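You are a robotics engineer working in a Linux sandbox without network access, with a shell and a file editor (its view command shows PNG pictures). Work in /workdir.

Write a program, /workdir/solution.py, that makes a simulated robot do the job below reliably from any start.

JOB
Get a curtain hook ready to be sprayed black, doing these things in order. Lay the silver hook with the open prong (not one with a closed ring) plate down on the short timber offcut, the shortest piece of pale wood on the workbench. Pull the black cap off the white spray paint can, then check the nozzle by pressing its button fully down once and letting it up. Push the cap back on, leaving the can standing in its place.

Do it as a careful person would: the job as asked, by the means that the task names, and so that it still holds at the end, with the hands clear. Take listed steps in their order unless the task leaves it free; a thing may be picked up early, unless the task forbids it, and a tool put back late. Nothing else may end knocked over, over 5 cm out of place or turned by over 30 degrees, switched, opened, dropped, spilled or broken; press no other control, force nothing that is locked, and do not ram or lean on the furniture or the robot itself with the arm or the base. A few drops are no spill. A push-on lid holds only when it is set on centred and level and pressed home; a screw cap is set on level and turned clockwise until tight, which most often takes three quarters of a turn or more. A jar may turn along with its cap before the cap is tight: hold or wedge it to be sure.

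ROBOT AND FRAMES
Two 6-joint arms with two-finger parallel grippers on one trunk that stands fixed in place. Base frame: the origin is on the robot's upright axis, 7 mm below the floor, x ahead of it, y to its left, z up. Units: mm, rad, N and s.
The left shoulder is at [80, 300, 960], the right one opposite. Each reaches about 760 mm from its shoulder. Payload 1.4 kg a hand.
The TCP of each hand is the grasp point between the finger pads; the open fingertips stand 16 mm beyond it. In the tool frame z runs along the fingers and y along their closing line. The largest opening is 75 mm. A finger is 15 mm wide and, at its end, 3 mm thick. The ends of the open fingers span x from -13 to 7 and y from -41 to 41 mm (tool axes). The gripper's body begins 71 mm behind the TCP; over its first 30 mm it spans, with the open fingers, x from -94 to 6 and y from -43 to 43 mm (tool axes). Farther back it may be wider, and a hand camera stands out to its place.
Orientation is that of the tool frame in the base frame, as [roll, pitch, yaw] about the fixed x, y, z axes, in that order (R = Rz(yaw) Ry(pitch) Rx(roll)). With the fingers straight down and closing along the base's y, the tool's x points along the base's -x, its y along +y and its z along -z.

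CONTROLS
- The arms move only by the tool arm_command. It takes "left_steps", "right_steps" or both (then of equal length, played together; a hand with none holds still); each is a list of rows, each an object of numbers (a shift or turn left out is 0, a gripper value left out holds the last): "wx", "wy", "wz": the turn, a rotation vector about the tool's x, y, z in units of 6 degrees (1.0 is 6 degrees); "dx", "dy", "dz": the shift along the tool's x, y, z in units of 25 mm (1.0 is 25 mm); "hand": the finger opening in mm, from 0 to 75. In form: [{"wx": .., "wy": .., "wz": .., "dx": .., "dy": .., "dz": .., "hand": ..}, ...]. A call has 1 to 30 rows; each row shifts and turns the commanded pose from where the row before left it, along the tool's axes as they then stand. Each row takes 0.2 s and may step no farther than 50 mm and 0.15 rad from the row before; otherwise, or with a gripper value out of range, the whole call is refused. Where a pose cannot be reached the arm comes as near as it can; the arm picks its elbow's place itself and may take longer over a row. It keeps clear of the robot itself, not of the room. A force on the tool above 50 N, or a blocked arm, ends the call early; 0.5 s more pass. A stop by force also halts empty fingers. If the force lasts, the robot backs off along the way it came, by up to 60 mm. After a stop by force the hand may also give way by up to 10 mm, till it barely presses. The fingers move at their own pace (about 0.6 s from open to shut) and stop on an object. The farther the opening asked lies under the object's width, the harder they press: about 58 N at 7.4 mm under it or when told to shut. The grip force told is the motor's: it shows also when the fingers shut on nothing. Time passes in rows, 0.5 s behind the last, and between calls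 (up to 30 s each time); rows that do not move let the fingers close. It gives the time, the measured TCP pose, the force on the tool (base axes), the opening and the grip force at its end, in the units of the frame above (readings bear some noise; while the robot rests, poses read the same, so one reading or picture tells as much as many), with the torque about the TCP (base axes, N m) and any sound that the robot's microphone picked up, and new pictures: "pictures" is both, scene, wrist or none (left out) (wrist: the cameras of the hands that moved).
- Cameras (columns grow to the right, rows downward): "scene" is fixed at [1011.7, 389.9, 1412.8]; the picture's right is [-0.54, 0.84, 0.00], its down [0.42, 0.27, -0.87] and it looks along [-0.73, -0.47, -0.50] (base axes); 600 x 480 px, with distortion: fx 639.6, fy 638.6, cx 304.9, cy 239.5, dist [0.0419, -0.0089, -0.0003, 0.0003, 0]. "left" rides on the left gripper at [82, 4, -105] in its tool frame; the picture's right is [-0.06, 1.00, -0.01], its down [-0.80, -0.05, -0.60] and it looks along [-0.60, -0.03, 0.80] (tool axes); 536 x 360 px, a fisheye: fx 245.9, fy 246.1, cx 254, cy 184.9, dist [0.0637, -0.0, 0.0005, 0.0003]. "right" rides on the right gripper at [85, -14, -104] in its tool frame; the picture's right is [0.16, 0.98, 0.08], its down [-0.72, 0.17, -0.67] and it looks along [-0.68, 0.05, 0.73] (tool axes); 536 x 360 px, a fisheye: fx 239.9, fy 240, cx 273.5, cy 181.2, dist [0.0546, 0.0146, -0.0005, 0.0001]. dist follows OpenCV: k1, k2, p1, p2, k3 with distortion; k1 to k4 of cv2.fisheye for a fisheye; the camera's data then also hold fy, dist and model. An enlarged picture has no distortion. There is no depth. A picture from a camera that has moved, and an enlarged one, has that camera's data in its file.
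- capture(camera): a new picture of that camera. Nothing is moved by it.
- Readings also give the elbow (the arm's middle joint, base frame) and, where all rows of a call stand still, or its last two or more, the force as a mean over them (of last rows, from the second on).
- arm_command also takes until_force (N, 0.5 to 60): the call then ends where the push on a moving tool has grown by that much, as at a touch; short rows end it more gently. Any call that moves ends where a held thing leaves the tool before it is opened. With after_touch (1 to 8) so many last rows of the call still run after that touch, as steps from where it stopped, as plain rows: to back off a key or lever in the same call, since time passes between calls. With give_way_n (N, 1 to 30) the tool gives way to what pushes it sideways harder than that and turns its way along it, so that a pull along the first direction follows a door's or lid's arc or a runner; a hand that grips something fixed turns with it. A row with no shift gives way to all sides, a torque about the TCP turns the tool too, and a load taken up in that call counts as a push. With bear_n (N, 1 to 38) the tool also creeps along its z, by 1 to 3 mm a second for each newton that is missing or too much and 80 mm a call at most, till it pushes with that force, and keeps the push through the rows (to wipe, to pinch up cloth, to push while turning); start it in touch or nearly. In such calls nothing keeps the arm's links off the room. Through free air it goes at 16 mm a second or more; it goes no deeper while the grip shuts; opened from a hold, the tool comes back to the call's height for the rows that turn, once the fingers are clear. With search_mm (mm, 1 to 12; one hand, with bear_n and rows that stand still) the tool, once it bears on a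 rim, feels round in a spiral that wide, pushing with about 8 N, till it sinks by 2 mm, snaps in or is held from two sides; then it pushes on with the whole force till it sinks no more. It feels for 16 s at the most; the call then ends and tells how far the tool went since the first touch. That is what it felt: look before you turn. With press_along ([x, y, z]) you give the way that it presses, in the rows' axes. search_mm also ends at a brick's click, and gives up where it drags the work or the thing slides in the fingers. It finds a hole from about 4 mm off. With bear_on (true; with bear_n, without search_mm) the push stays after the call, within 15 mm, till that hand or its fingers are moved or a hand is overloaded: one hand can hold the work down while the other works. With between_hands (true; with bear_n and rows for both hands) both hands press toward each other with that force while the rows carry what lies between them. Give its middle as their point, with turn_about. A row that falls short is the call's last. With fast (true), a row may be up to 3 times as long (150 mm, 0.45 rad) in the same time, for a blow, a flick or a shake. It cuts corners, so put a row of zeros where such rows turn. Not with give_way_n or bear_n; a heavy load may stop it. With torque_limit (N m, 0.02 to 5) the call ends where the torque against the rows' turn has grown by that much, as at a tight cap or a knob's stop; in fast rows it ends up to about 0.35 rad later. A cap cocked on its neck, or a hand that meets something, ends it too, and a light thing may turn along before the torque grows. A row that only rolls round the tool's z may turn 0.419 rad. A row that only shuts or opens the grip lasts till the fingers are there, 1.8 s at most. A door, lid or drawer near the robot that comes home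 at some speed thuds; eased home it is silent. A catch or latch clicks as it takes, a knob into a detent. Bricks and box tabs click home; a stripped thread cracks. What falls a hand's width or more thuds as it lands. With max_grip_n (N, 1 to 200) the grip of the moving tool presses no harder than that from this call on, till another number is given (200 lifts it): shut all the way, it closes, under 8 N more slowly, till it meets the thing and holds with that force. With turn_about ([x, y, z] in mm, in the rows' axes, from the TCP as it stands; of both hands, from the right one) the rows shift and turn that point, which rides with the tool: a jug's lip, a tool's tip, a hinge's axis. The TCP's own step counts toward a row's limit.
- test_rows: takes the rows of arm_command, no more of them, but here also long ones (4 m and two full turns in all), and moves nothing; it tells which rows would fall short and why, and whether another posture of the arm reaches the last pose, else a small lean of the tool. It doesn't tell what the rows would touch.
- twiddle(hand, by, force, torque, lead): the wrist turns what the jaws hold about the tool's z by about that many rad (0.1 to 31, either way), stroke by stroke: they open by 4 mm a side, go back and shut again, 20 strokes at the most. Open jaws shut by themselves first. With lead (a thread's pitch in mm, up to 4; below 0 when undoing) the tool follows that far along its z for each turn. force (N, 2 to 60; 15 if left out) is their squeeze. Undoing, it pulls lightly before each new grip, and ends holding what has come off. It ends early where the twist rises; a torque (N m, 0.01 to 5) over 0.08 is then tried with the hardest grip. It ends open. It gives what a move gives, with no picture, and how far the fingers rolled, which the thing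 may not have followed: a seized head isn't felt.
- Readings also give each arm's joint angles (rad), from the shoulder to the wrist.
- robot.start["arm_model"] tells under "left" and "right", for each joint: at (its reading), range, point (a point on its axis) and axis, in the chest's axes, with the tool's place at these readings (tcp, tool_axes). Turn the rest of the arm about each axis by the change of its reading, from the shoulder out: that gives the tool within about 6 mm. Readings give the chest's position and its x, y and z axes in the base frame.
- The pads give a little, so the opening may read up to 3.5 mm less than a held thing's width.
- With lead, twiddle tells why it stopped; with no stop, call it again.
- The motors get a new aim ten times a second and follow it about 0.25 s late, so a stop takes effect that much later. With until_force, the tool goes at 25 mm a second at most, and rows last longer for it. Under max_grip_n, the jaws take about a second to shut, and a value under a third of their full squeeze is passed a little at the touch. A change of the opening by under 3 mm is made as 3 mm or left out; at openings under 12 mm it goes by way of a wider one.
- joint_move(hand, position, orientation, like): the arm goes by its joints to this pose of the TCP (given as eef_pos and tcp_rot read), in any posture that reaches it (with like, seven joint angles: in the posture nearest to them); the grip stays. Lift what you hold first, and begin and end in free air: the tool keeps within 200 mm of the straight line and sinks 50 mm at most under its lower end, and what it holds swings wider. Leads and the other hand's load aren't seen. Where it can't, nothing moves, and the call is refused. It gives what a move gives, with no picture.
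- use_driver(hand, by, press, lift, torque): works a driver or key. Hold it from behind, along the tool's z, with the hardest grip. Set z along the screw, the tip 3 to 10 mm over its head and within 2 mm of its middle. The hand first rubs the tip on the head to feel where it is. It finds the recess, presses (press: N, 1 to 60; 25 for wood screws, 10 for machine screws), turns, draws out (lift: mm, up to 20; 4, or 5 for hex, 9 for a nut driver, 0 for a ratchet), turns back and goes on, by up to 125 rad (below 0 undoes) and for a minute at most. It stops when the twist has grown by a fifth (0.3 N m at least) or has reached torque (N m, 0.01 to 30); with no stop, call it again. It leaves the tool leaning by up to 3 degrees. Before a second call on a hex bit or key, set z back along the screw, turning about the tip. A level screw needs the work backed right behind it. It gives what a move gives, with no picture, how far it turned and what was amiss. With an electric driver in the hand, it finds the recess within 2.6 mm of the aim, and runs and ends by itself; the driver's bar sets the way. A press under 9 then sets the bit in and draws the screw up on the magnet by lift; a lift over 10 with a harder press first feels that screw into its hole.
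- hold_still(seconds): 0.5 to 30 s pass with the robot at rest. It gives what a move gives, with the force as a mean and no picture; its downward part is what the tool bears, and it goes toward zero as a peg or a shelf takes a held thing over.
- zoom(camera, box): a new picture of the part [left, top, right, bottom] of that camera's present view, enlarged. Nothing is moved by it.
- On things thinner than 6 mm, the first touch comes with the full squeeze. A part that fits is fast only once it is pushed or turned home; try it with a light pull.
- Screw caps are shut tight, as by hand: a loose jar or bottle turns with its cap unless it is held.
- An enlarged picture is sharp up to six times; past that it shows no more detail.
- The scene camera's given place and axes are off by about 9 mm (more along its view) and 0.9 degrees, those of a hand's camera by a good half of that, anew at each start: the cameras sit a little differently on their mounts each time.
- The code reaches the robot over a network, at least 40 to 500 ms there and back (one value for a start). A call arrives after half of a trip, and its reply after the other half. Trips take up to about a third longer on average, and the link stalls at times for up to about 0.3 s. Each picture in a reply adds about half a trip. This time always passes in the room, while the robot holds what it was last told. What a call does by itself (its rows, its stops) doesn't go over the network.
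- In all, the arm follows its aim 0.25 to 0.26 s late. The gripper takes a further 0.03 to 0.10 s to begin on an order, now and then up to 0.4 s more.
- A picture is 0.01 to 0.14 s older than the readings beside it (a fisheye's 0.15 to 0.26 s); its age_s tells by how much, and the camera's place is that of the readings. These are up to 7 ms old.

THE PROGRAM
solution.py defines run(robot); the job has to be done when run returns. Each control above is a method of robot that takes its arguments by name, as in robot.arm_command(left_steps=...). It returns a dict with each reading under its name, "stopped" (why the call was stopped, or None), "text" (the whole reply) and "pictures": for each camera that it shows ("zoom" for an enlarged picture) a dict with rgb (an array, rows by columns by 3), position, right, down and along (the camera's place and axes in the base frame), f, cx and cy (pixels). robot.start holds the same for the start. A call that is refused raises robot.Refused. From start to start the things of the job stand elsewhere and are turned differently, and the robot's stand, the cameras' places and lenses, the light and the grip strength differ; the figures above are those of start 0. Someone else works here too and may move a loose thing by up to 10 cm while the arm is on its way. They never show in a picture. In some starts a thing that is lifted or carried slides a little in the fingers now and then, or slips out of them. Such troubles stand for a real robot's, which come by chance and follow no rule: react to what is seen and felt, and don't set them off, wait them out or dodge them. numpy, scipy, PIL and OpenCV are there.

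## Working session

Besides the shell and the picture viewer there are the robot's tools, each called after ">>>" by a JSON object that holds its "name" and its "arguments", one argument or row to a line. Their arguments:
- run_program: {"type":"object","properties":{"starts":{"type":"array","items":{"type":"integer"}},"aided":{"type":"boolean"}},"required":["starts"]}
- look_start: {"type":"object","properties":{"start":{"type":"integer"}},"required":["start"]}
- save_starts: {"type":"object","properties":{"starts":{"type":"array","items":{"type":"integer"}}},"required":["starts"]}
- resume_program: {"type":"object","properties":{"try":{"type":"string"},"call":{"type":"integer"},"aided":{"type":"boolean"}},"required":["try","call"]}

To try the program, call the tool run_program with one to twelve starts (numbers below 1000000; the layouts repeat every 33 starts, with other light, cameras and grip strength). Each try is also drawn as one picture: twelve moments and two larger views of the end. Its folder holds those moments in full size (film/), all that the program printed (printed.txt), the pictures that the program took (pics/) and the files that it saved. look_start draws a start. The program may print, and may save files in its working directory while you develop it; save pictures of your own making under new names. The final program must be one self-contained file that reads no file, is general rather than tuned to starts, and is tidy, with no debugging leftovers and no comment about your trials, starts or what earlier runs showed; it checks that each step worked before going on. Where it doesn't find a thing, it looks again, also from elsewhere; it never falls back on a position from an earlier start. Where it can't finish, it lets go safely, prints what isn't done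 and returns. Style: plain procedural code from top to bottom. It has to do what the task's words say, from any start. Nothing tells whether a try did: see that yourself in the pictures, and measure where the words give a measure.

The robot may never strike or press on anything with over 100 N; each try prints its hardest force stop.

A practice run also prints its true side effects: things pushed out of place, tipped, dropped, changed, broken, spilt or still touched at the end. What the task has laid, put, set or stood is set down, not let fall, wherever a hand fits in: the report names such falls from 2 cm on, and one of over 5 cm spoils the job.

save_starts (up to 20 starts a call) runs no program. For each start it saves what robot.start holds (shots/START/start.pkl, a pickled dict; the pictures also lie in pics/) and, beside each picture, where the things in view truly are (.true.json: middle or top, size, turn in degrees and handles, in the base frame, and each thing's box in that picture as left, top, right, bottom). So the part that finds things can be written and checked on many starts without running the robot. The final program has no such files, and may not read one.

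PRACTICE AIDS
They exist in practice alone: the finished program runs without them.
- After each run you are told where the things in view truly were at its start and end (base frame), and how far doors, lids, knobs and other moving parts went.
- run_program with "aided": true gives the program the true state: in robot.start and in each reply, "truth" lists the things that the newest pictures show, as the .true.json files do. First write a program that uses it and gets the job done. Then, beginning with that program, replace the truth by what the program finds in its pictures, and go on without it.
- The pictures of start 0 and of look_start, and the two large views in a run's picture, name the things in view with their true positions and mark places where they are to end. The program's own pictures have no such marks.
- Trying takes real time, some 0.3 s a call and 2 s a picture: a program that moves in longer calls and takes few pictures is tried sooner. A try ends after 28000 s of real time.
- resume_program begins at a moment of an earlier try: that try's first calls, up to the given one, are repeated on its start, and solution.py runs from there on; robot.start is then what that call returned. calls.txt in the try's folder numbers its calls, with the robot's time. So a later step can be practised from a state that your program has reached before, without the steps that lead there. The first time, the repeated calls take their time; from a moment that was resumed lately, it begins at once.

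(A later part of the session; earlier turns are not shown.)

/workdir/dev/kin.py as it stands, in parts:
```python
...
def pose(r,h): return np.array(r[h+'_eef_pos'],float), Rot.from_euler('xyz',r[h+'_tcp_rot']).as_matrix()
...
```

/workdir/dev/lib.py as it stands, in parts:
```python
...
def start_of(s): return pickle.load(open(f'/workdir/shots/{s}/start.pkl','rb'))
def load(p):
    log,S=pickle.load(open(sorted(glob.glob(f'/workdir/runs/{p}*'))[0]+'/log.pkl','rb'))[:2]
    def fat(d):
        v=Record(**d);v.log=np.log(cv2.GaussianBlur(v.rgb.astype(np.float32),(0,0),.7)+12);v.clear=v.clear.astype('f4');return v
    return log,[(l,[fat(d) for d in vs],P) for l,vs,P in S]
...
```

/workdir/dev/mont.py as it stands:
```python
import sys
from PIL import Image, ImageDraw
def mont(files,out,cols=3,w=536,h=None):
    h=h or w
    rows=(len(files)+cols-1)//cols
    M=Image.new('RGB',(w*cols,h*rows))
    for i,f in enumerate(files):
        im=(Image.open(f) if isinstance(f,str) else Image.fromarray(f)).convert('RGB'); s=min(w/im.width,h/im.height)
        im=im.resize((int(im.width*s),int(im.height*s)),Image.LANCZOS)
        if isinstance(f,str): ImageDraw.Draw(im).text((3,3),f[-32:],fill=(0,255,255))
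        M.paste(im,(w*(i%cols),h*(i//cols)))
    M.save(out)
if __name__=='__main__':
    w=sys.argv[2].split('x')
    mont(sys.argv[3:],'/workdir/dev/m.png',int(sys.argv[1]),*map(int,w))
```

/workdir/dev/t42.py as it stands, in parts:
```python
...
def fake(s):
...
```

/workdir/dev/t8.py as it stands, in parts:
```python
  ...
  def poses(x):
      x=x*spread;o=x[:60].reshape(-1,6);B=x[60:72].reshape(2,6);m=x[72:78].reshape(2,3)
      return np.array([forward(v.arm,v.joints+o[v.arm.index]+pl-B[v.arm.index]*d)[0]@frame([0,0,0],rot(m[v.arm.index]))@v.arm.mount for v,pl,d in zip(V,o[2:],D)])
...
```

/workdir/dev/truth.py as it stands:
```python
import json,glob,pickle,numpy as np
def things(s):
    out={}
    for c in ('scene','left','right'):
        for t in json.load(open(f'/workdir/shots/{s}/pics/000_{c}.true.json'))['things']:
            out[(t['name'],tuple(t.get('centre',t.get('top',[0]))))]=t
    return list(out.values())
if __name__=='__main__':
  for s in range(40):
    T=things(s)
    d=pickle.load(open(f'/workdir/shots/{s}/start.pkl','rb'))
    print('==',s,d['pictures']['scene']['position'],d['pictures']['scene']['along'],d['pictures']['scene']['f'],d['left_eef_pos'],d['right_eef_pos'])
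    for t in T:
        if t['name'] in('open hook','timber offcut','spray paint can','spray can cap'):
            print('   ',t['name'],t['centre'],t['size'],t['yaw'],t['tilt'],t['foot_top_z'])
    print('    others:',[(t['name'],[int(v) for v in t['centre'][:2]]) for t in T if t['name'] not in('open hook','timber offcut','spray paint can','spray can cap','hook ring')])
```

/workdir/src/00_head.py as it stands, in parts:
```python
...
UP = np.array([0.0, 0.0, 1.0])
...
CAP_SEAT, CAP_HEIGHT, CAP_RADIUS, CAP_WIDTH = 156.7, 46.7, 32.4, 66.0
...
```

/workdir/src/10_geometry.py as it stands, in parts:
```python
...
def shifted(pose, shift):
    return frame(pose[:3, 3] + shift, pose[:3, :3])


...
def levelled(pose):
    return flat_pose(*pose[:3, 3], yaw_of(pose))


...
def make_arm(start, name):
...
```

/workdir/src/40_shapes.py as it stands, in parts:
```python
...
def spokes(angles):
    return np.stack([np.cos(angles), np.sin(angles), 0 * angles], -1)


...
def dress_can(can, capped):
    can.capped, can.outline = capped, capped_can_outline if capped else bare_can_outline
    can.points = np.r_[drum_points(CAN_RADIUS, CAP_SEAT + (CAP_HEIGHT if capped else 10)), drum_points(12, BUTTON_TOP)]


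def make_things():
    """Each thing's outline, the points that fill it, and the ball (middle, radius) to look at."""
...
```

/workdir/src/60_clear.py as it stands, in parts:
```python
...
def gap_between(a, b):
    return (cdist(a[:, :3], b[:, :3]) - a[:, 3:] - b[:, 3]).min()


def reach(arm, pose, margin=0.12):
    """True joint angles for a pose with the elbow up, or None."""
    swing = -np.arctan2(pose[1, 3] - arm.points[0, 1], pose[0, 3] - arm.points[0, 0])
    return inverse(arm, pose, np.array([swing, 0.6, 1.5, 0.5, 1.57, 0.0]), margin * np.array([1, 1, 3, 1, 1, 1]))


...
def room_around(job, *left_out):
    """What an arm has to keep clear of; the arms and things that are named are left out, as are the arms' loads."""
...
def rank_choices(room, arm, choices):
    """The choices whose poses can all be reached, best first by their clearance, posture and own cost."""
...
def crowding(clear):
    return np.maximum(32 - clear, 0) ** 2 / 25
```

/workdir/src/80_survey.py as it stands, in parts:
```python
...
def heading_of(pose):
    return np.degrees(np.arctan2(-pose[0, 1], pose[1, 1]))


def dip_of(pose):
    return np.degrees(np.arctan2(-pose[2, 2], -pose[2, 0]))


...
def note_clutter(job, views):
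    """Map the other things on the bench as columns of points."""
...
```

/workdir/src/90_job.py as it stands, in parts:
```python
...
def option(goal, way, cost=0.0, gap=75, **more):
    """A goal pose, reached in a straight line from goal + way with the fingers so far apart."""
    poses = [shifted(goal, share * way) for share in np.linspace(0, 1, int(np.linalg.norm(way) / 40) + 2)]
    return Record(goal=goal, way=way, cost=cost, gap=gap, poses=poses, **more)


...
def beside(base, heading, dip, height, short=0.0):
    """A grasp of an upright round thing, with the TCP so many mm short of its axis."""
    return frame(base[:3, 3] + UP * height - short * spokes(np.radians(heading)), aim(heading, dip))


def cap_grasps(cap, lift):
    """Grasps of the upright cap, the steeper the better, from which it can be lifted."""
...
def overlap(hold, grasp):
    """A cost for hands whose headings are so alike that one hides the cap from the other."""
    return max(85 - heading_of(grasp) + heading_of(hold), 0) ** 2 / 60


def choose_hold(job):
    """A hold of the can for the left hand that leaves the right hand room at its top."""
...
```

```bash
cd /workdir; ls runs/030_start49 2>/dev/null; for s in 65 67 40 42 45 53 59; do echo == $s; grep -E "^ travel|  at |HEARD|STOP|Trouble|wider" runs/030_start$s/trace.txt | cut -c1-170; grep "travel clear" runs/030_start$s/trace.txt | awk '{printf "%s ",$3}'; echo; grep "plan " runs/030_start$s/trace.txt | sed -E 's/.*plan ([a-z ]+) \[.*clear ([-0-9]+).*/\1:\2/' | tr '\n' ' '; echo; done
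```

```text
== 65
 travel 0.1 tip [ 0.2 -0.1  0.9] [-0.5 -0.6  1.5] -0.0 [([435.0, -108.0, 881.0], 0)] None
 travel 2.6 tip [ 0.1 -0.1  0.6] [ 1.1  0.1 19. ] 2.7 [([435.0, -108.0, 881.0], 0)] click
  at 20 of 42 N
 travel 3.5 tip [ 0.  -0.1  0.5] [ 0.6 -0.6 23. ] 3.6 [([435.0, -108.0, 881.0], 0)] None
  at 24 of 42 N
 travel 0.2 tip [-5.4 -2.7 36.8] [-2.9 -2.2 -3.5] -0.0 [([435.0, -108.0, 881.0], 0)] None
99 32 37 99 41 31 23 16 28 29 48 99 18 99 22 
pick:44 place:65 hold:25 pull:17 park:28 press:240 pick cap:38 refit:208 
== 67
Trouble: the hook is not where it should be.
 travel -0.1 tip [1.1 0.1 0.6] [3.3 1.4 5.5] -0.0 [([510.0, -172.0, 883.0], 0)] None
 travel 3.8 tip [1.  0.1 0.4] [ 1.8  0.  18.9] 4.0 [([510.0, -172.0, 883.0], 0)] click
  at 20 of 41 N
 travel 0.2 tip [-6.  -3.8 39. ] [-1.5 -0.2 -2. ] -0.0 [([510.0, -172.0, 883.0], 0)] None
99 32 99 31 99 32 39 99 38 31 23 13 30 29 49 99 18 28 46 30 29 99 
pick:35 pick:29 place:83 hold:15 pull:16 park:31 press:240 pick cap:37 refit:212 hold:36 
== 40
 travel 0.0 tip [-0.9 -0.1  0.7] [-8.1 -2.1 -2.5] -0.0 [([542.0, -175.0, 896.0], 0)] None
 travel 3.9 tip [-1.  -0.1  0.3] [ 2.1  0.7 17.5] 4.0 [([542.0, -175.0, 896.0], 0)] click
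  at 20 of 35 N
 travel 0.2 tip [-9.  -1.9 38.1] [ 2.4 -0.3  1.2] -0.0 [([542.0, -175.0, 896.0], 0)] None
99 32 39 99 34 19 22 16 27 28 42 99 18 23 47 31 30 99 
pick:51 place:62 hold:7 pull:19 park:34 press:238 pick cap:37 refit:209 hold:34 
== 42
 travel -0.1 tip [1.2 0.6 0.5] [2.5 1.9 4.1] -0.0 [([479.0, -121.0, 892.0], 0)] None
 travel 3.9 tip [1.1 0.6 0.2] [ 0.  -0.7 16.7] 4.0 [([479.0, -121.0, 892.0], 0)] click
  at 20 of 42 N
 travel 0.1 tip [-6.8 -1.7 36.6] [-4.9 -2.9 -3.7] -0.0 [([479.0, -121.0, 892.0], 0)] None
99 33 33 99 22 21 15 18 -0 29 40 99 18 25 46 30 30 99 
pick:52 place:83 hold:0 pull:6 park:31 press:241 pick cap:32 refit:211 hold:28 
== 45
Trouble: the hook is not where it should be.
 travel 0.1 tip [0.9 0.1 1. ] [-3.9 -0.5  0.7] -0.0 [([557.0, -262.0, 889.0], 0)] None
 travel 3.0 tip [0.7 0.1 0.7] [-2.3 -1.6 15.9] 3.0 [([557.0, -262.0, 889.0], 0)] click
  at 20 of 37 N
 travel 4.0 tip [0.7 0.1 0.7] [-4.2  0.1 18.6] 4.0 [([557.0, -262.0, 889.0], 0)] None
  at 24 of 37 N
 travel 0.1 tip [-8.2 -1.1 37.9] [-5.7 -0.9 -2.9] -0.0 [([557.0, -262.0, 889.0], 0)] None
11 30 9 29 99 30 39 99 44 30 20 16 26 28 49 99 18 99 25 
pick:29 pick:45 place:84 hold:23 pull:12 park:27 press:239 pick cap:32 refit:91 
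== 53
Trouble: the hook is not where it should be.
 travel -0.0 tip [ 0.2 -0.1  0.6] [ 1.3 -0.2  5.9] -0.0 [([414.0, -103.0, 889.0], 0)] None
 travel 3.8 tip [ 0.1 -0.2  0.3] [-1.9 -2.4 15.7] 3.9 [([414.0, -103.0, 889.0], 0)] click
  at 20 of 42 N
 travel 0.2 tip [-5.  -1.6 39. ] [-1.5 -1.  -1.5] -0.0 [([414.0, -103.0, 889.0], 0)] None
86 32 99 30 85 32 38 99 34 31 24 17 24 29 41 99 18 99 23 
pick:49 pick:43 place:42 hold:20 pull:17 park:39 press:241 pick cap:33 refit:209 
== 59
 travel 1.5 tip [-0.3  0.3  1.4] [9.1 3.1 7.5] 2.0 [([549.0, -136.0, 891.0], 0)] None
 travel 4.0 tip [-0.4  0.2  1.2] [-1.5  0.  17.6] 4.0 [([549.0, -136.0, 891.0], 0)] click
  at 20 of 32 N
 travel 0.0 tip [-9.3 -2.3 38. ] [1.7 1.9 0.4] -0.0 [([549.0, -136.0, 891.0], 0)] None
99 33 39 99 31 28 21 16 25 28 49 99 18 99 24 
pick:52 place:91 hold:15 pull:15 park:32 press:79 pick cap:40 refit:62 
```

View /workdir/runs/030_start67/film.png

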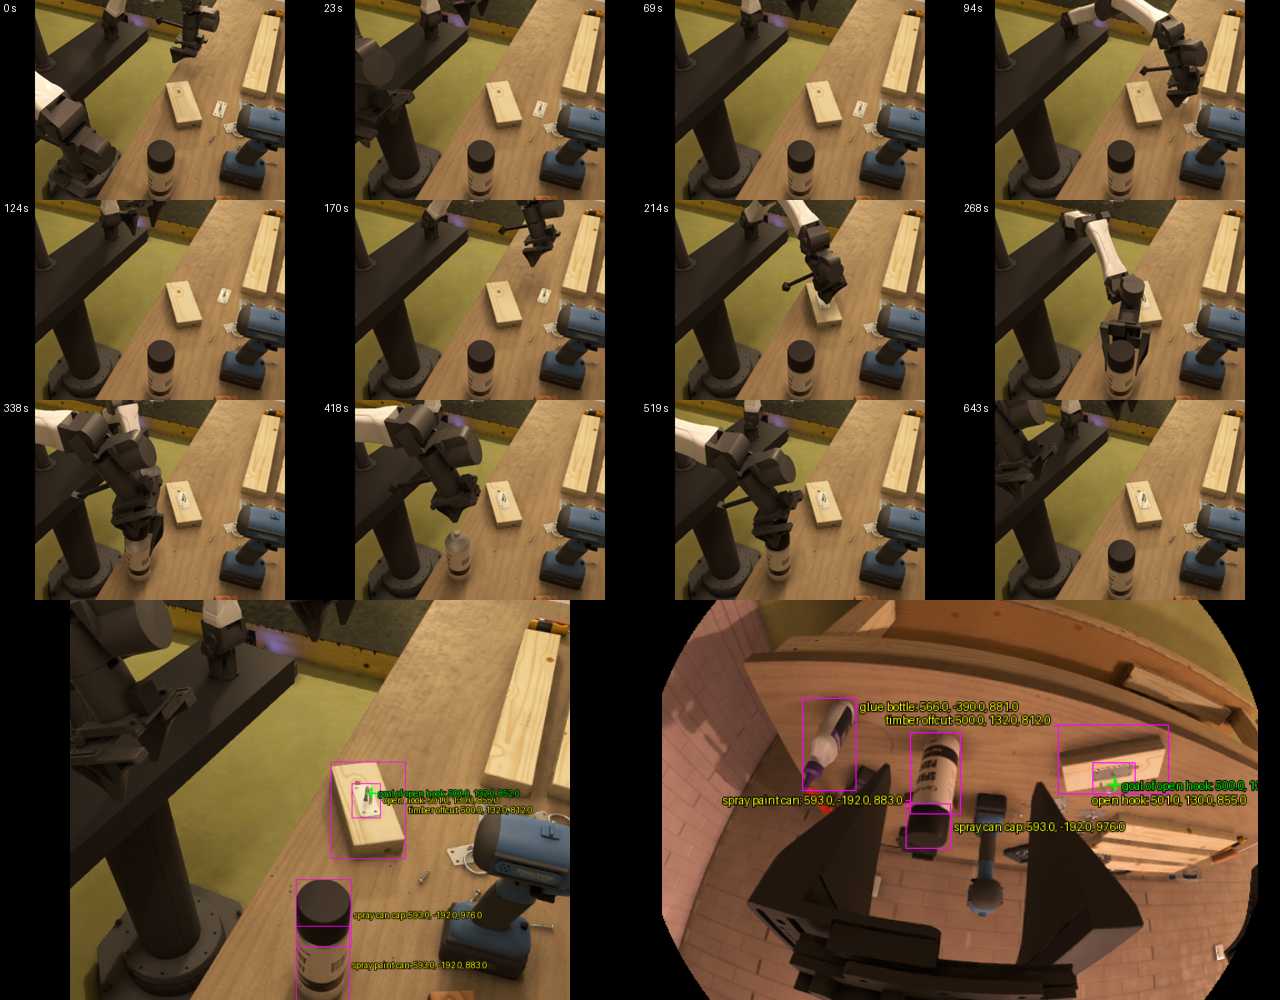

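```bash
cd /workdir && grep -n -E "plan|STEP|TRUE" runs/030_start42/trace.txt | head -50; cat dev/t42.py; cat dev/lib.py
```

```text
28:   STEP pick_hook
29:   plan pick [440.9 335.7 833. ] heading 56 dip 70 clear 52 cost 5
43:   TRUE 44 open hook [429.0, 312.0, 882.0] 56.0 0
46:   STEP place_hook
47:   plan place [478.1 111.8 870.8] heading 33 dip 70 clear 83 cost 5
49:   TRUE 46 open hook [471.0, 118.0, 904.0] 34.0 0
50:   TRUE 47 open hook [468.0, 103.0, 905.0] 32.0 0
54:   TRUE 50 open hook [465.0, 102.0, 871.0] 32.0 0
56:   TRUE 51 open hook [465.0, 101.0, 863.0] 32.0 0
63:   STEP pull_cap
64:   plan hold [558.4 -58.6 911.4] heading -80 dip 10 clear 0 cost 46
99:   TRUE 91 spray paint can [567.0, -75.0, 920.0] -60.0 3
100:   TRUE 91 spray can cap [562.0, -73.0, 1013.0] -60.0 3
106:   TRUE 96 spray paint can [479.0, -121.0, 899.0] -61.0 1
107:   TRUE 96 spray can cap [480.0, -123.0, 993.0] -61.0 1
112:   plan pull [ 477.3 -119.5  995.3] heading 10 dip 60 clear 6 cost 27
137:   TRUE 120 spray can cap [497.0, -113.0, 1018.0] -61.0 7
141:   TRUE 121 spray can cap [483.0, -119.0, 1031.0] -60.0 1
146:   STEP park_cap
147:   plan park [ 520.1 -239.9  829.3] heading 7 dip 59 clear 31 cost 3
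149:   TRUE 126 spray can cap [472.0, -213.0, 1092.0] -63.0 15
150:   TRUE 127 spray can cap [486.0, -250.0, 964.0] -63.0 1
151:   TRUE 128 spray can cap [485.0, -250.0, 957.0] -63.0 0
153:   TRUE 129 spray can cap [510.0, -245.0, 855.0] -63.0 0
156:   TRUE 131 spray can cap [514.0, -244.0, 828.0] -64.0 0
159:   TRUE 133 spray can cap [519.0, -244.0, 823.0] -63.0 1
167:   STEP press_button
170:   plan press [ 477.7 -116.6 1022.4] heading 24 dip 66 clear 241 cost 10
197:   STEP pick_cap
198:   plan pick cap [ 520.5 -239.6  829.9] heading 10 dip 60 clear 32 cost 1
212:   TRUE 181 spray can cap [495.0, -248.0, 958.0] -63.0 0
215:   STEP push_cap_on
218:   plan refit [ 479.1 -116.1  994. ] heading 24 dip 60 clear 211 cost 0
220:   TRUE 184 spray can cap [475.0, -165.0, 1088.0] -56.0 11
221:   TRUE 185 spray can cap [477.0, -120.0, 1034.0] -52.0 1
226:   TRUE 188 spray can cap [479.0, -120.0, 1023.0] -52.0 1
234:   TRUE 194 spray can cap [479.0, -121.0, 1012.0] -52.0 1
239:   TRUE 197 spray can cap [479.0, -121.0, 999.0] -52.0 0
244:   TRUE 200 spray can cap [479.0, -122.0, 992.0] -52.0 0
249:   TRUE 203 spray can cap [479.0, -120.0, 986.0] -52.0 0
263:   STEP put_can_back
264:   plan hold [ 471.2 -115.9  922.3] heading 10 dip 10 clear 28 cost 9
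303:   TRUE 255 spray paint can [483.0, -126.0, 913.0] -60.0 3
304:   TRUE 255 spray can cap [481.0, -122.0, 1007.0] -51.0 3
310:   TRUE 260 spray paint can [557.0, -66.0, 907.0] -58.0 2
311:   TRUE 260 spray can cap [559.0, -68.0, 1000.0] -49.0 2
316:   TRUE 264 spray paint can [558.0, -70.0, 892.0] -59.0 1
317:   TRUE 264 spray can cap [559.0, -71.0, 986.0] -50.0 1
from lib import *
import time
def fake(s):
    st=start_of(s);T=things(s)
    left,right,th=make_arm(st,'left'),make_arm(st,'right'),make_things()
    job=Record(left=left,right=right,arms=[left,right],things=list(th.values()),**th,sealed=False,home=None)
    dress_can(job.can,True)
    job.can.pose=tpose(T,'spray paint can');job.offcut.pose=tpose(T,'timber offcut');job.bench=job.can.pose[2,3]
    job.hook.pose=shifted(job.offcut.pose,38*UP)
    job.clutter=truth_cloud(T,('spray paint can','timber offcut','open hook','spray can cap','spray button'))
    job.edges=np.array([[-1,0,330.]])
    return job
if __name__=='__main__':
  for s in range(int(sys.argv[1]),33,2):
    job=fake(s);t=time.time()
    h=choose_hold(job);job.left.joints=reach(job.left,h.goal);job.left.gap=65
    G=cap_grasps(shifted(job.can.pose,CAP_SEAT*UP),0)
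    for g in G: g.cost+=overlap(h.goal,g.goal)
    g=rank_choices(room_around(job,job.right,job.can),job.right,G)[0]
    print(s,job.can.pose[:2,3],'hold z %.0f h %.0f d %.0f clear %.0f'%(h.goal[2,3]-job.bench,heading_of(h.goal),dip_of(h.goal),h.clear),'| grasp h %.0f d %.0f clear %.0f hands %.0f'%(heading_of(g.goal),dip_of(g.goal),g.clear,gap_between(h.bodies[0],g.bodies[0])),'%.1fs'%(time.time()-t),flush=True)
import glob,sys,pickle,json,os
sys.path.insert(0,'/workdir/dev')
from mont import mont
for _f in sorted(glob.glob('/workdir/src/*.py')): exec(compile(open(_f).read(),_f,'exec'))
np.set_printoptions(precision=2,suppress=True,linewidth=200)
def survey(path):
    L=pickle.load(open(path+'/log.pkl','rb'));s=L[0]
    A={h:make_arm(s,h) for h in('left','right')};V=[];Z=[];T={}
    for r in L:
        for t in r.get('truth',[]): T[(t['name'],tuple(np.round(np.array(t['centre'])/10)))]=t
    for r in L[1:]:
        if 'left_eef_pos' in r:
            for a in A.values(): take_readings(a,r)
        for k,p in r['pictures'].items():
            if k in A: V.append(make_view(p,A[k]))
            elif k=='zoom': v=make_view(p,A.get(r['cam']));v.what=r.get('what');Z.append(v)
            else: S=make_view(p)
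    return A,V,Z,S,list(T.values())
def dots(im,px,c=(0,255,0),r=0,s=1):
    for u,v in px.reshape(-1,2):
        if abs(u)<5000 and abs(v)<5000: cv2.circle(im,(int(round((u+.5)*s-.5)),int(round((v+.5)*s-.5))),r,c,-1)
    return im
def tpose(T,name):
    t=[t for t in T if t['name']==name][0]; return flat_pose(*t['centre'][:2],t['foot_top_z'][0],np.radians(t['yaw']))
def show(v,o,marks=None,s=1,crop=True,gamma=.7):
    im=cv2.resize((255*(v.rgb/255.)**gamma).astype('u1'),None,fx=s,fy=s,interpolation=cv2.INTER_CUBIC);px=project(v,o[:,:3])
    m=np.ones(len(px)) if marks is None else marks.ravel()
    dots(im,px[m==1],(0,255,0),1,s);dots(im,px[m==0],(255,0,0),1,s);dots(im,px[np.isnan(m)],(0,128,255),1,s)
    if crop:
        c=(px.min(0)+px.max(0))/2*s;h=(np.ptp(px,axis=0).max()/2+20)*s
        im2=im[int(max(0,c[1]-h)):int(max(1,c[1]+h)),int(max(0,c[0]-h)):int(max(1,c[0]+h))]
        if im2.size and min(im2.shape[:2])>5: im=im2
    return im
from truth import things
def truth_cloud(T,skip=()):
    P=[]
    for t in T:
        if t['name'] in skip or 'size' not in t: continue
        sx,sy,sz=t['size'];z0,z1=t['foot_top_z']
        if t.get('tilt',0)>45: sy=sz if abs(z1-z0-sy)<abs(z1-z0-sx) else sy
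        if t['name']=='glue bottle':
            P.append(apply(flat_pose(*t['centre'][:2],0,0),grid([-8,8],[-8,8],np.linspace(z1-45,z1,5)).reshape(-1,3)));z1-=50
        g=grid(np.linspace(-sx/2,sx/2,int(sx/8)+2),np.linspace(-sy/2,sy/2,int(sy/8)+2),np.linspace(z0,z1,int((z1-z0)/10)+2)).reshape(-1,3)
        P.append(apply(flat_pose(*t['centre'][:2],0,np.radians(t['yaw'])),g))
    return np.vstack(P)
def start_of(s): return pickle.load(open(f'/workdir/shots/{s}/start.pkl','rb'))
def load(p):
    log,S=pickle.load(open(sorted(glob.glob(f'/workdir/runs/{p}*'))[0]+'/log.pkl','rb'))[:2]
    def fat(d):
        v=Record(**d);v.log=np.log(cv2.GaussianBlur(v.rgb.astype(np.float32),(0,0),.7)+12);v.clear=v.clear.astype('f4');return v
    return log,[(l,[fat(d) for d in vs],P) for l,vs,P in S]
def joint_log(log,h):
    a=make_arm(log[0][2],h);P=forward(a,a.order)[0];q=a.order;out=[]
    for i,(n,k,r) in enumerate(log):
        if h+'_steps' not in k: continue
        Q=[]
        for w in k[h+'_steps']:
            P=P@frame(25*np.array([w.get(c,0) for c in('dx','dy','dz')]),rot(np.radians(6)*np.array([w.get(c,0) for c in('wx','wy','wz')])));q=inverse(a,P,q,-.2);Q.append(q)
        take_readings(a,r);out.append((i,np.array(Q),a.joints,forward(a,a.joints)[1].T@np.r_[a.force,1000*np.array(r[h+'_moment'])]/1000))
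    return out
```

View /workdir/runs/030_start42/film.png

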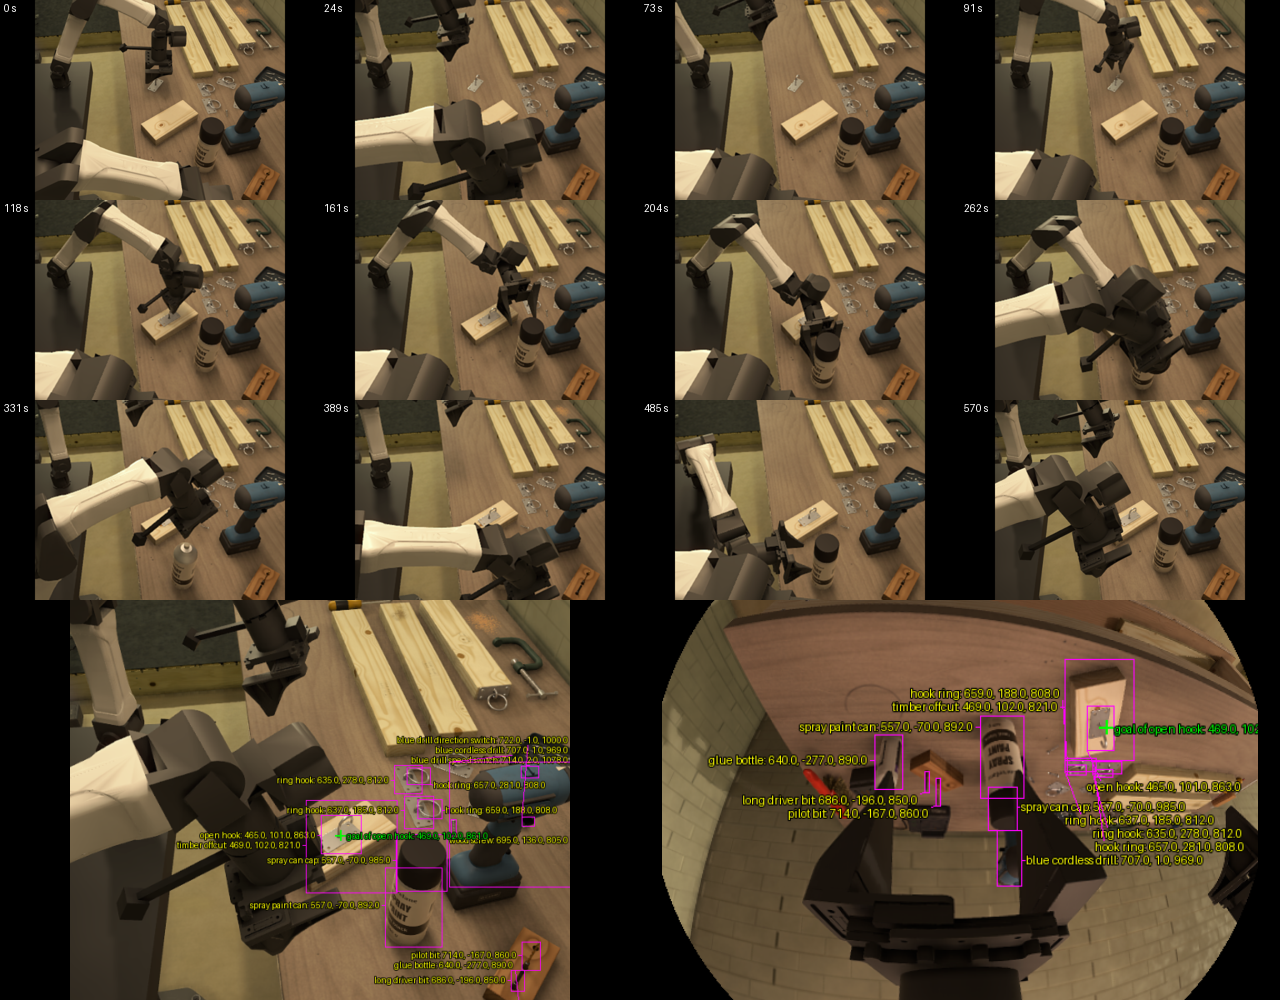

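```bash
cd /workdir/dev && (python3 t42.py 0 > o0.txt & python3 t42.py 1 > o1.txt; wait; sort -n o0.txt o1.txt)
```

```text
0 [ 550. -151.] hold z 104 h -30 d 5 clear 9 | grasp h 50 d 50 clear 15 hands 16 2.6s
1 [ 593. -194.] hold z 112 h -70 d 5 clear 20 | grasp h 10 d 50 clear 12 hands 12 2.6s
2 [ 534. -165.] hold z 112 h -60 d 5 clear 15 | grasp h 30 d 55 clear 15 hands 16 2.6s
3 [493. -97.] hold z 104 h -20 d 5 clear 12 | grasp h 70 d 55 clear 19 hands 20 2.7s
4 [ 525. -185.] hold z 112 h -60 d 5 clear 19 | grasp h 30 d 60 clear 16 hands 17 2.8s
5 [ 543. -188.] hold z 104 h -40 d 5 clear 16 | grasp h 50 d 50 clear 17 hands 19 3.1s
6 [470. -58.] hold z 112 h -50 d 5 clear 21 | grasp h 40 d 60 clear 16 hands 17 3.3s
7 [ 650. -119.] hold z 120 h -70 d 5 clear 14 | grasp h 50 d 30 clear 8 hands 10 2.2s
8 [484. -78.] hold z 120 h -50 d 5 clear 23 | grasp h 40 d 60 clear 13 hands 14 3.7s
9 [560. -69.] hold z 112 h -90 d 5 clear 14 | grasp h 40 d 45 clear 12 hands 16 3.2s
10 [ 431. -124.] hold z 120 h -70 d 5 clear 26 | grasp h 20 d 60 clear 13 hands 14 3.6s
11 [491. -81.] hold z 112 h -20 d 5 clear 21 | grasp h 70 d 55 clear 15 hands 16 3.6s
12 [ 556. -262.] hold z 120 h -60 d 5 clear 19 | grasp h 30 d 55 clear 10 hands 14 2.6s
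13 [ 477. -168.] hold z 112 h -70 d 5 clear 20 | grasp h 20 d 60 clear 16 hands 17 3.6s
14 [ 533. -161.] hold z 104 h -40 d 5 clear 10 | grasp h 50 d 55 clear 19 hands 20 4.1s
15 [484. -88.] hold z 112 h -30 d 5 clear 21 | grasp h 60 d 60 clear 17 hands 17 3.0s
16 [ 426. -225.] hold z 112 h -50 d 5 clear 18 | grasp h 40 d 60 clear 17 hands 17 3.4s
17 [ 454. -130.] hold z 112 h -20 d 5 clear 21 | grasp h 70 d 60 clear 17 hands 17 2.9s
18 [ 441. -105.] hold z 120 h -70 d 5 clear 23 | grasp h 20 d 60 clear 13 hands 14 3.0s
19 [513. -97.] hold z 112 h -40 d 5 clear 18 | grasp h 50 d 55 clear 15 hands 16 4.0s
20 [ 413. -103.] hold z 120 h -60 d 5 clear 21 | grasp h 30 d 60 clear 13 hands 14 3.7s
21 [ 489. -118.] hold z 112 h -70 d 5 clear 21 | grasp h 20 d 60 clear 16 hands 17 3.0s
22 [ 460. -170.] hold z 112 h -30 d 5 clear 20 | grasp h 60 d 60 clear 17 hands 17 3.5s
23 [ 444. -123.] hold z 120 h -70 d 5 clear 22 | grasp h 20 d 60 clear 13 hands 14 3.3s
24 [461. -46.] hold z 104 h -60 d 5 clear 16 | grasp h 30 d 60 clear 19 hands 20 3.2s
25 [ 416. -127.] hold z 120 h -50 d 5 clear 25 | grasp h 40 d 60 clear 13 hands 14 3.9s
26 [ 547. -135.] hold z 112 h -90 d 5 clear 17 | grasp h -0 d 55 clear 15 hands 16 2.7s
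27 [ 532. -215.] hold z 120 h -40 d 5 clear 23 | grasp h 40 d 60 clear 10 hands 11 2.9s
28 [486. -69.] hold z 120 h -20 d 5 clear 21 | grasp h 70 d 55 clear 10 hands 14 2.8s
29 [ 504. -106.] hold z 112 h -60 d 5 clear 17 | grasp h 30 d 60 clear 17 hands 17 3.2s
30 [ 520. -147.] hold z 112 h -50 d 5 clear 16 | grasp h 40 d 60 clear 17 hands 17 2.9s
31 [ 531. -137.] hold z 112 h -50 d 5 clear 21 | grasp h 40 d 55 clear 15 hands 16 3.3s
32 [ 434. -107.] hold z 112 h -60 d 5 clear 19 | grasp h 30 d 60 clear 16 hands 17 3.0s
```

```bash
cd /workdir/dev && cat > t47.py <<'E'
from lib import *
import re
def rebuilt(run):
    log,S=load(run);sv=[s for s in S if s[0]=='survey'][0]
    left,right,th=make_arm(log[0][2],'left'),make_arm(log[0][2],'right'),make_things()
    job=Record(left=left,right=right,arms=[left,right],things=list(th.values()),**th,sealed=False,home=None,bench=sv[2])
    dress_can(job.can,True)
    for v in sv[1]:
        a=getattr(job,v.arm.name);a.mount=v.arm.mount;a.offset=v.arm.offset
    job.offcut.pose=[s for s in S if s[0]=='offcut'][0][2]
    i=[k for k,s in enumerate(S) if s[0]=='can'][0]
    job.can.pose=S[i][2];job.hook.pose=[s for s in S[:i] if s[0]=='hook'][-1][2]
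    note_clutter(job,sv[1])
    return job
if __name__=='__main__':
    job=rebuilt(sys.argv[1])
    arm, can, room = job.left, levelled(job.can.pose), room_around(job, job.left, job.right, job.can)
    holds = [option(beside(can, heading, dip, height, 7), 40 * UP - 60 * spokes(np.radians(heading)))
                 for heading in range(-100, 11, 10) for dip in (5, 10) for height in (96, 104, 112, 120)]
    for hold in holds: hold.poses.append(shifted(hold.poses[-1], 80 * UP))
    grasps = rank_choices(room, job.right, cap_grasps(shifted(can, CAP_SEAT * UP), 0))[:60]
    print(arm.mount[:3,3])
    for hold in rank_choices(room, arm, holds):
        g=min(grasps,key=lambda grasp:grasp.cost + 2 * crowding(gap_between(hold.bodies[0], grasp.bodies[0])) + overlap(hold.goal, grasp.goal))
        gp=gap_between(hold.bodies[0], g.bodies[0])
        print('z %.0f h %.0f d %.0f clear %.0f cost %.0f'%(hold.goal[2,3]-job.bench,heading_of(hold.goal),dip_of(hold.goal),hold.clear,hold.cost),'| h %.0f d %.0f cost %.0f gap %.0f ov %.0f total %.0f'%(heading_of(g.goal),dip_of(g.goal),g.cost,gp,overlap(hold.goal,g.goal),hold.cost+g.cost+2*crowding(gp)+overlap(hold.goal,g.goal)))
    for hold in holds:
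        if abs(hold.goal[2,3]-job.bench-120)<5: print(round(heading_of(hold.goal)),round(dip_of(hold.goal)),getattr(hold,'clear',None),[reach(arm,p) is not None for p in hold.poses])
E
python3 t47.py 030_start42
```

```text
[  94.28    7.44 -114.75]
z 125 h 10 d 10 clear 30 cost 6 | h 40 d 50 cost 9 gap 2 ov 50 total 138
z 125 h -0 d 10 clear 20 cost 9 | h 40 d 50 cost 9 gap 0 ov 34 total 132
z 117 h 10 d 10 clear 22 cost 10 | h 50 d 45 cost 4 gap 2 ov 34 total 118
z 125 h -0 d 5 clear 18 cost 11 | h 70 d 40 cost 11 gap 3 ov 4 total 95
z 117 h -0 d 10 clear 17 cost 12 | h 70 d 40 cost 11 gap -1 ov 4 total 114
z 125 h 10 d 5 clear 18 cost 14 | h 70 d 40 cost 11 gap 2 ov 10 total 108
z 109 h -0 d 10 clear 14 cost 16 | h 60 d 45 cost 10 gap 3 ov 10 total 104
z 109 h 10 d 10 clear 14 cost 19 | h 50 d 45 cost 4 gap 5 ov 34 total 114
z 125 h -20 d 10 clear 9 cost 20 | h 70 d 40 cost 11 gap -2 ov 0 total 123
z 117 h -0 d 5 clear 10 cost 22 | h 70 d 40 cost 11 gap 6 ov 4 total 89
z 125 h -20 d 5 clear 8 cost 23 | h 60 d 45 cost 10 gap 5 ov 0 total 91
z 117 h 10 d 5 clear 10 cost 25 | h 60 d 45 cost 10 gap 8 ov 20 total 101
z 117 h -20 d 10 clear 6 cost 27 | h 70 d 40 cost 11 gap 3 ov 0 total 105
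z 101 h -0 d 10 clear 6 cost 29 | h 60 d 45 cost 10 gap 8 ov 10 total 94
z 109 h -20 d 10 clear 4 cost 30 | h 70 d 40 cost 11 gap 7 ov 0 total 90
z 125 h -10 d 5 clear 4 cost 31 | h 70 d 40 cost 11 gap 3 ov 0 total 107
z 101 h 10 d 10 clear 6 cost 32 | h 50 d 45 cost 4 gap 11 ov 34 total 104
z 125 h -10 d 10 clear 3 cost 33 | h 70 d 40 cost 11 gap -4 ov 0 total 150
z 117 h -20 d 5 clear 3 cost 34 | h 60 d 45 cost 10 gap 11 ov 0 total 81
z 125 h -30 d 10 clear 2 cost 36 | h 60 d 45 cost 10 gap 1 ov 0 total 124
z 101 h -20 d 10 clear 1 cost 38 | h 70 d 35 cost 7 gap 9 ov 0 total 86
z 109 h -0 d 5 clear 2 cost 38 | h 60 d 45 cost 10 gap 12 ov 10 total 91
z 109 h 10 d 5 clear 2 cost 41 | h 60 d 45 cost 10 gap 12 ov 20 total 102
z 125 h -80 d 10 clear 2 cost 42 | h 50 d 45 cost 4 gap 8 ov 0 total 93
z 125 h -80 d 5 clear 1 cost 43 | h 50 d 45 cost 4 gap 12 ov 0 total 79
z 117 h -80 d 10 clear 1 cost 44 | h 60 d 30 cost 7 gap 12 ov 0 total 84
-100 5 None [True, True, False, False]
-100 5 None [True, True, False, False]
-100 10 None [True, True, False, False]
-100 10 None [True, True, False, False]
-90 5 -8.618155492928597 [True, True, True, True]
-90 5 -8.580549061532222 [True, True, True, True]
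-90 10 -8.34505293851459 [True, True, True, True]
-90 10 -8.575230621420594 [True, True, True, True]
-80 5 -6.367210221044342 [True, True, True, True]
-80 5 1.361924042462725 [True, True, True, True]
-80 10 1.0831228657471499 [True, True, True, True]
-80 10 1.874447367986388 [True, True, True, True]
-70 5 -12.308092566530682 [True, True, True, True]
-70 5 -10.274474782889227 [True, True, True, True]
-70 10 -7.637994548556204 [True, True, True, True]
-70 10 -2.538091891051767 [True, True, True, True]
-60 5 -16.26587953854167 [True, True, True, True]
-60 5 -18.8271560500403 [True, True, True, True]
-60 10 -11.667014549896095 [True, True, True, True]
-60 10 -8.393539529462378 [True, True, True, True]
-50 5 -7.4434474443747725 [True, True, True, True]
-50 5 -7.469044617830194 [True, True, True, True]
-50 10 -12.390787303635628 [True, True, True, True]
-50 10 -6.0091898926616345 [True, True, True, True]
-40 5 -8.02560235390626 [True, True, True, True]
-40 5 -3.753630567560265 [True, True, True, True]
-40 10 -8.482473211948422 [True, True, True, True]
-40 10 -3.397204502527309 [True, True, True, True]
-30 5 -8.351659353884289 [True, True, True, True]
-30 5 -0.3493160888855016 [True, True, True, True]
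-30 10 -1.7348676922596127 [True, True, True, True]
-30 10 1.9356765194197756 [True, True, True, True]
-20 5 2.7384222462250065 [True, True, True, True]
-20 5 7.981133382317562 [True, True, True, True]
-20 10 5.945730338886751 [True, True, True, True]
-20 10 9.366955640762342 [True, True, True, True]
-10 5 -3.2083602255747294 [True, True, True, True]
-10 5 4.050684745251406 [True, True, True, True]
-10 10 -1.0245624945061529 [True, True, True, True]
-10 10 3.318918430750724 [True, True, True, True]
0 5 10.487911948906685 [True, True, True, True]
0 5 18.487417712711476 [True, True, True, True]
0 10 17.014844419144197 [True, True, True, True]
0 10 19.55532062043102 [True, True, True, True]
10 5 10.487863456665764 [True, True, True, True]
10 5 18.487638648715233 [True, True, True, True]
10 10 22.34867222169771 [True, True, True, True]
10 10 30.34866226855752 [True, True, True, True]
```

```bash
cd /workdir/dev && cat > t48.py <<'E'
from t42 import *
if len(sys.argv)<2:
    M=np.array([[make_arm(start_of(s),h).mount[:3,3] for h in('left','right')] for s in os.listdir('/workdir/shots')])
    print(len(M),M.mean(0),M.std(0),M.min(0),M.max(0),sep='\n')
else:
  for s in range(int(sys.argv[1]),33,2):
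    job=fake(s);t=time.time();job.left.mount[:3,3]=[98,0,-112]
    h=choose_hold(job);job.left.joints=reach(job.left,h.goal);job.left.gap=65
    G=cap_grasps(shifted(job.can.pose,CAP_SEAT*UP),0)
    for g in G: g.cost+=overlap(h.goal,g.goal)
    g=rank_choices(room_around(job,job.right,job.can),job.right,G)[0]
    print(s,job.can.pose[:2,3],'hold z %.0f h %.0f d %.0f clear %.0f'%(h.goal[2,3]-job.bench,heading_of(h.goal),dip_of(h.goal),h.clear),'| grasp h %.0f d %.0f clear %.0f hands %.0f'%(heading_of(g.goal),dip_of(g.goal),g.clear,gap_between(h.bodies[0],g.bodies[0])),'%.1fs'%(time.time()-t),flush=True)
E
python3 t48.py; (python3 t48.py 0 > o0.txt & python3 t48.py 1 > o1.txt; wait; sort -n o0.txt o1.txt)
```

```text
46
[[  80.42    8.14 -102.57]
 [  82.38   -7.61 -103.34]]
[[3.33 3.85 1.92]
 [2.96 3.98 1.99]]
[[  73.81    1.18 -105.75]
 [  76.6   -13.6  -106.59]]
[[ 87.36  14.04 -99.52]
 [ 89.31  -1.47 -98.72]]
0 [ 550. -151.] hold z 112 h -40 d 5 clear 1 | grasp h 40 d 50 clear 12 hands 12 2.5s
1 [ 593. -194.] hold z 120 h -70 d 10 clear 20 | grasp h 60 d 35 clear 5 hands 8 2.4s
2 [ 534. -165.] hold z 120 h -60 d 5 clear 9 | grasp h 30 d 60 clear 13 hands 14 2.6s
3 [493. -97.] hold z 120 h -20 d 5 clear 9 | grasp h 60 d 60 clear 10 hands 11 2.7s
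4 [ 525. -185.] hold z 120 h -60 d 5 clear 9 | grasp h 30 d 60 clear 14 hands 14 2.6s
5 [ 543. -188.] hold z 120 h -50 d 5 clear 9 | grasp h 40 d 55 clear 10 hands 14 2.9s
6 [470. -58.] hold z 120 h -50 d 5 clear 9 | grasp h 40 d 60 clear 14 hands 14 2.8s
7 [ 650. -119.] hold z 112 h -30 d 5 clear 2 | grasp h 50 d 30 clear 2 hands 3 2.1s
8 [484. -78.] hold z 120 h -50 d 5 clear 10 | grasp h 40 d 60 clear 13 hands 14 2.7s
9 [560. -69.] hold z 112 h -20 d 5 clear 1 | grasp h 60 d 45 clear 11 hands 11 2.5s
10 [ 431. -124.] hold z 120 h -70 d 5 clear 8 | grasp h 20 d 60 clear 13 hands 14 2.9s
11 [491. -81.] hold z 120 h -20 d 5 clear 9 | grasp h 60 d 55 clear 9 hands 10 2.8s
12 [ 556. -262.] hold z 120 h -50 d 5 clear 9 | grasp h 30 d 55 clear 10 hands 10 2.5s
13 [ 477. -168.] hold z 120 h -70 d 5 clear 9 | grasp h 20 d 60 clear 13 hands 14 2.9s
14 [ 533. -161.] hold z 120 h -30 d 5 clear 9 | grasp h 50 d 55 clear 9 hands 10 3.1s
15 [484. -88.] hold z 120 h -30 d 5 clear 9 | grasp h 60 d 60 clear 13 hands 14 2.7s
16 [ 426. -225.] hold z 120 h -50 d 5 clear 9 | grasp h 40 d 60 clear 13 hands 14 3.2s
17 [ 454. -130.] hold z 120 h -30 d 5 clear 10 | grasp h 60 d 60 clear 13 hands 14 2.6s
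18 [ 441. -105.] hold z 120 h -70 d 5 clear 9 | grasp h 20 d 60 clear 13 hands 14 2.8s
19 [513. -97.] hold z 120 h -50 d 5 clear 9 | grasp h 40 d 60 clear 13 hands 14 3.1s
20 [ 413. -103.] hold z 96 h -10 d 5 clear 20 | grasp h 80 d 55 clear 21 hands 23 3.2s
21 [ 489. -118.] hold z 120 h -70 d 5 clear 9 | grasp h 20 d 60 clear 13 hands 14 2.8s
22 [ 460. -170.] hold z 120 h -60 d 5 clear 9 | grasp h 30 d 60 clear 13 hands 14 3.0s
23 [ 444. -123.] hold z 120 h -70 d 5 clear 9 | grasp h 20 d 60 clear 13 hands 14 3.2s
24 [461. -46.] hold z 120 h -60 d 5 clear 10 | grasp h 30 d 60 clear 13 hands 14 2.9s
25 [ 416. -127.] hold z 96 h -10 d 5 clear 17 | grasp h 80 d 55 clear 22 hands 23 3.5s
26 [ 547. -135.] hold z 120 h -90 d 5 clear 9 | grasp h -0 d 55 clear 10 hands 14 2.6s
27 [ 532. -215.] hold z 120 h -50 d 5 clear 9 | grasp h 40 d 60 clear 13 hands 14 2.6s
28 [486. -69.] hold z 120 h -30 d 5 clear 9 | grasp h 60 d 60 clear 13 hands 14 2.7s
29 [ 504. -106.] hold z 120 h -60 d 5 clear 9 | grasp h 30 d 60 clear 13 hands 14 2.9s
30 [ 520. -147.] hold z 120 h -50 d 5 clear 10 | grasp h 40 d 60 clear 13 hands 14 2.6s
31 [ 531. -137.] hold z 120 h -50 d 5 clear 10 | grasp h 40 d 55 clear 10 hands 14 3.1s
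32 [ 434. -107.] hold z 120 h -70 d 5 clear 10 | grasp h 20 d 60 clear 14 hands 14 2.8s
```

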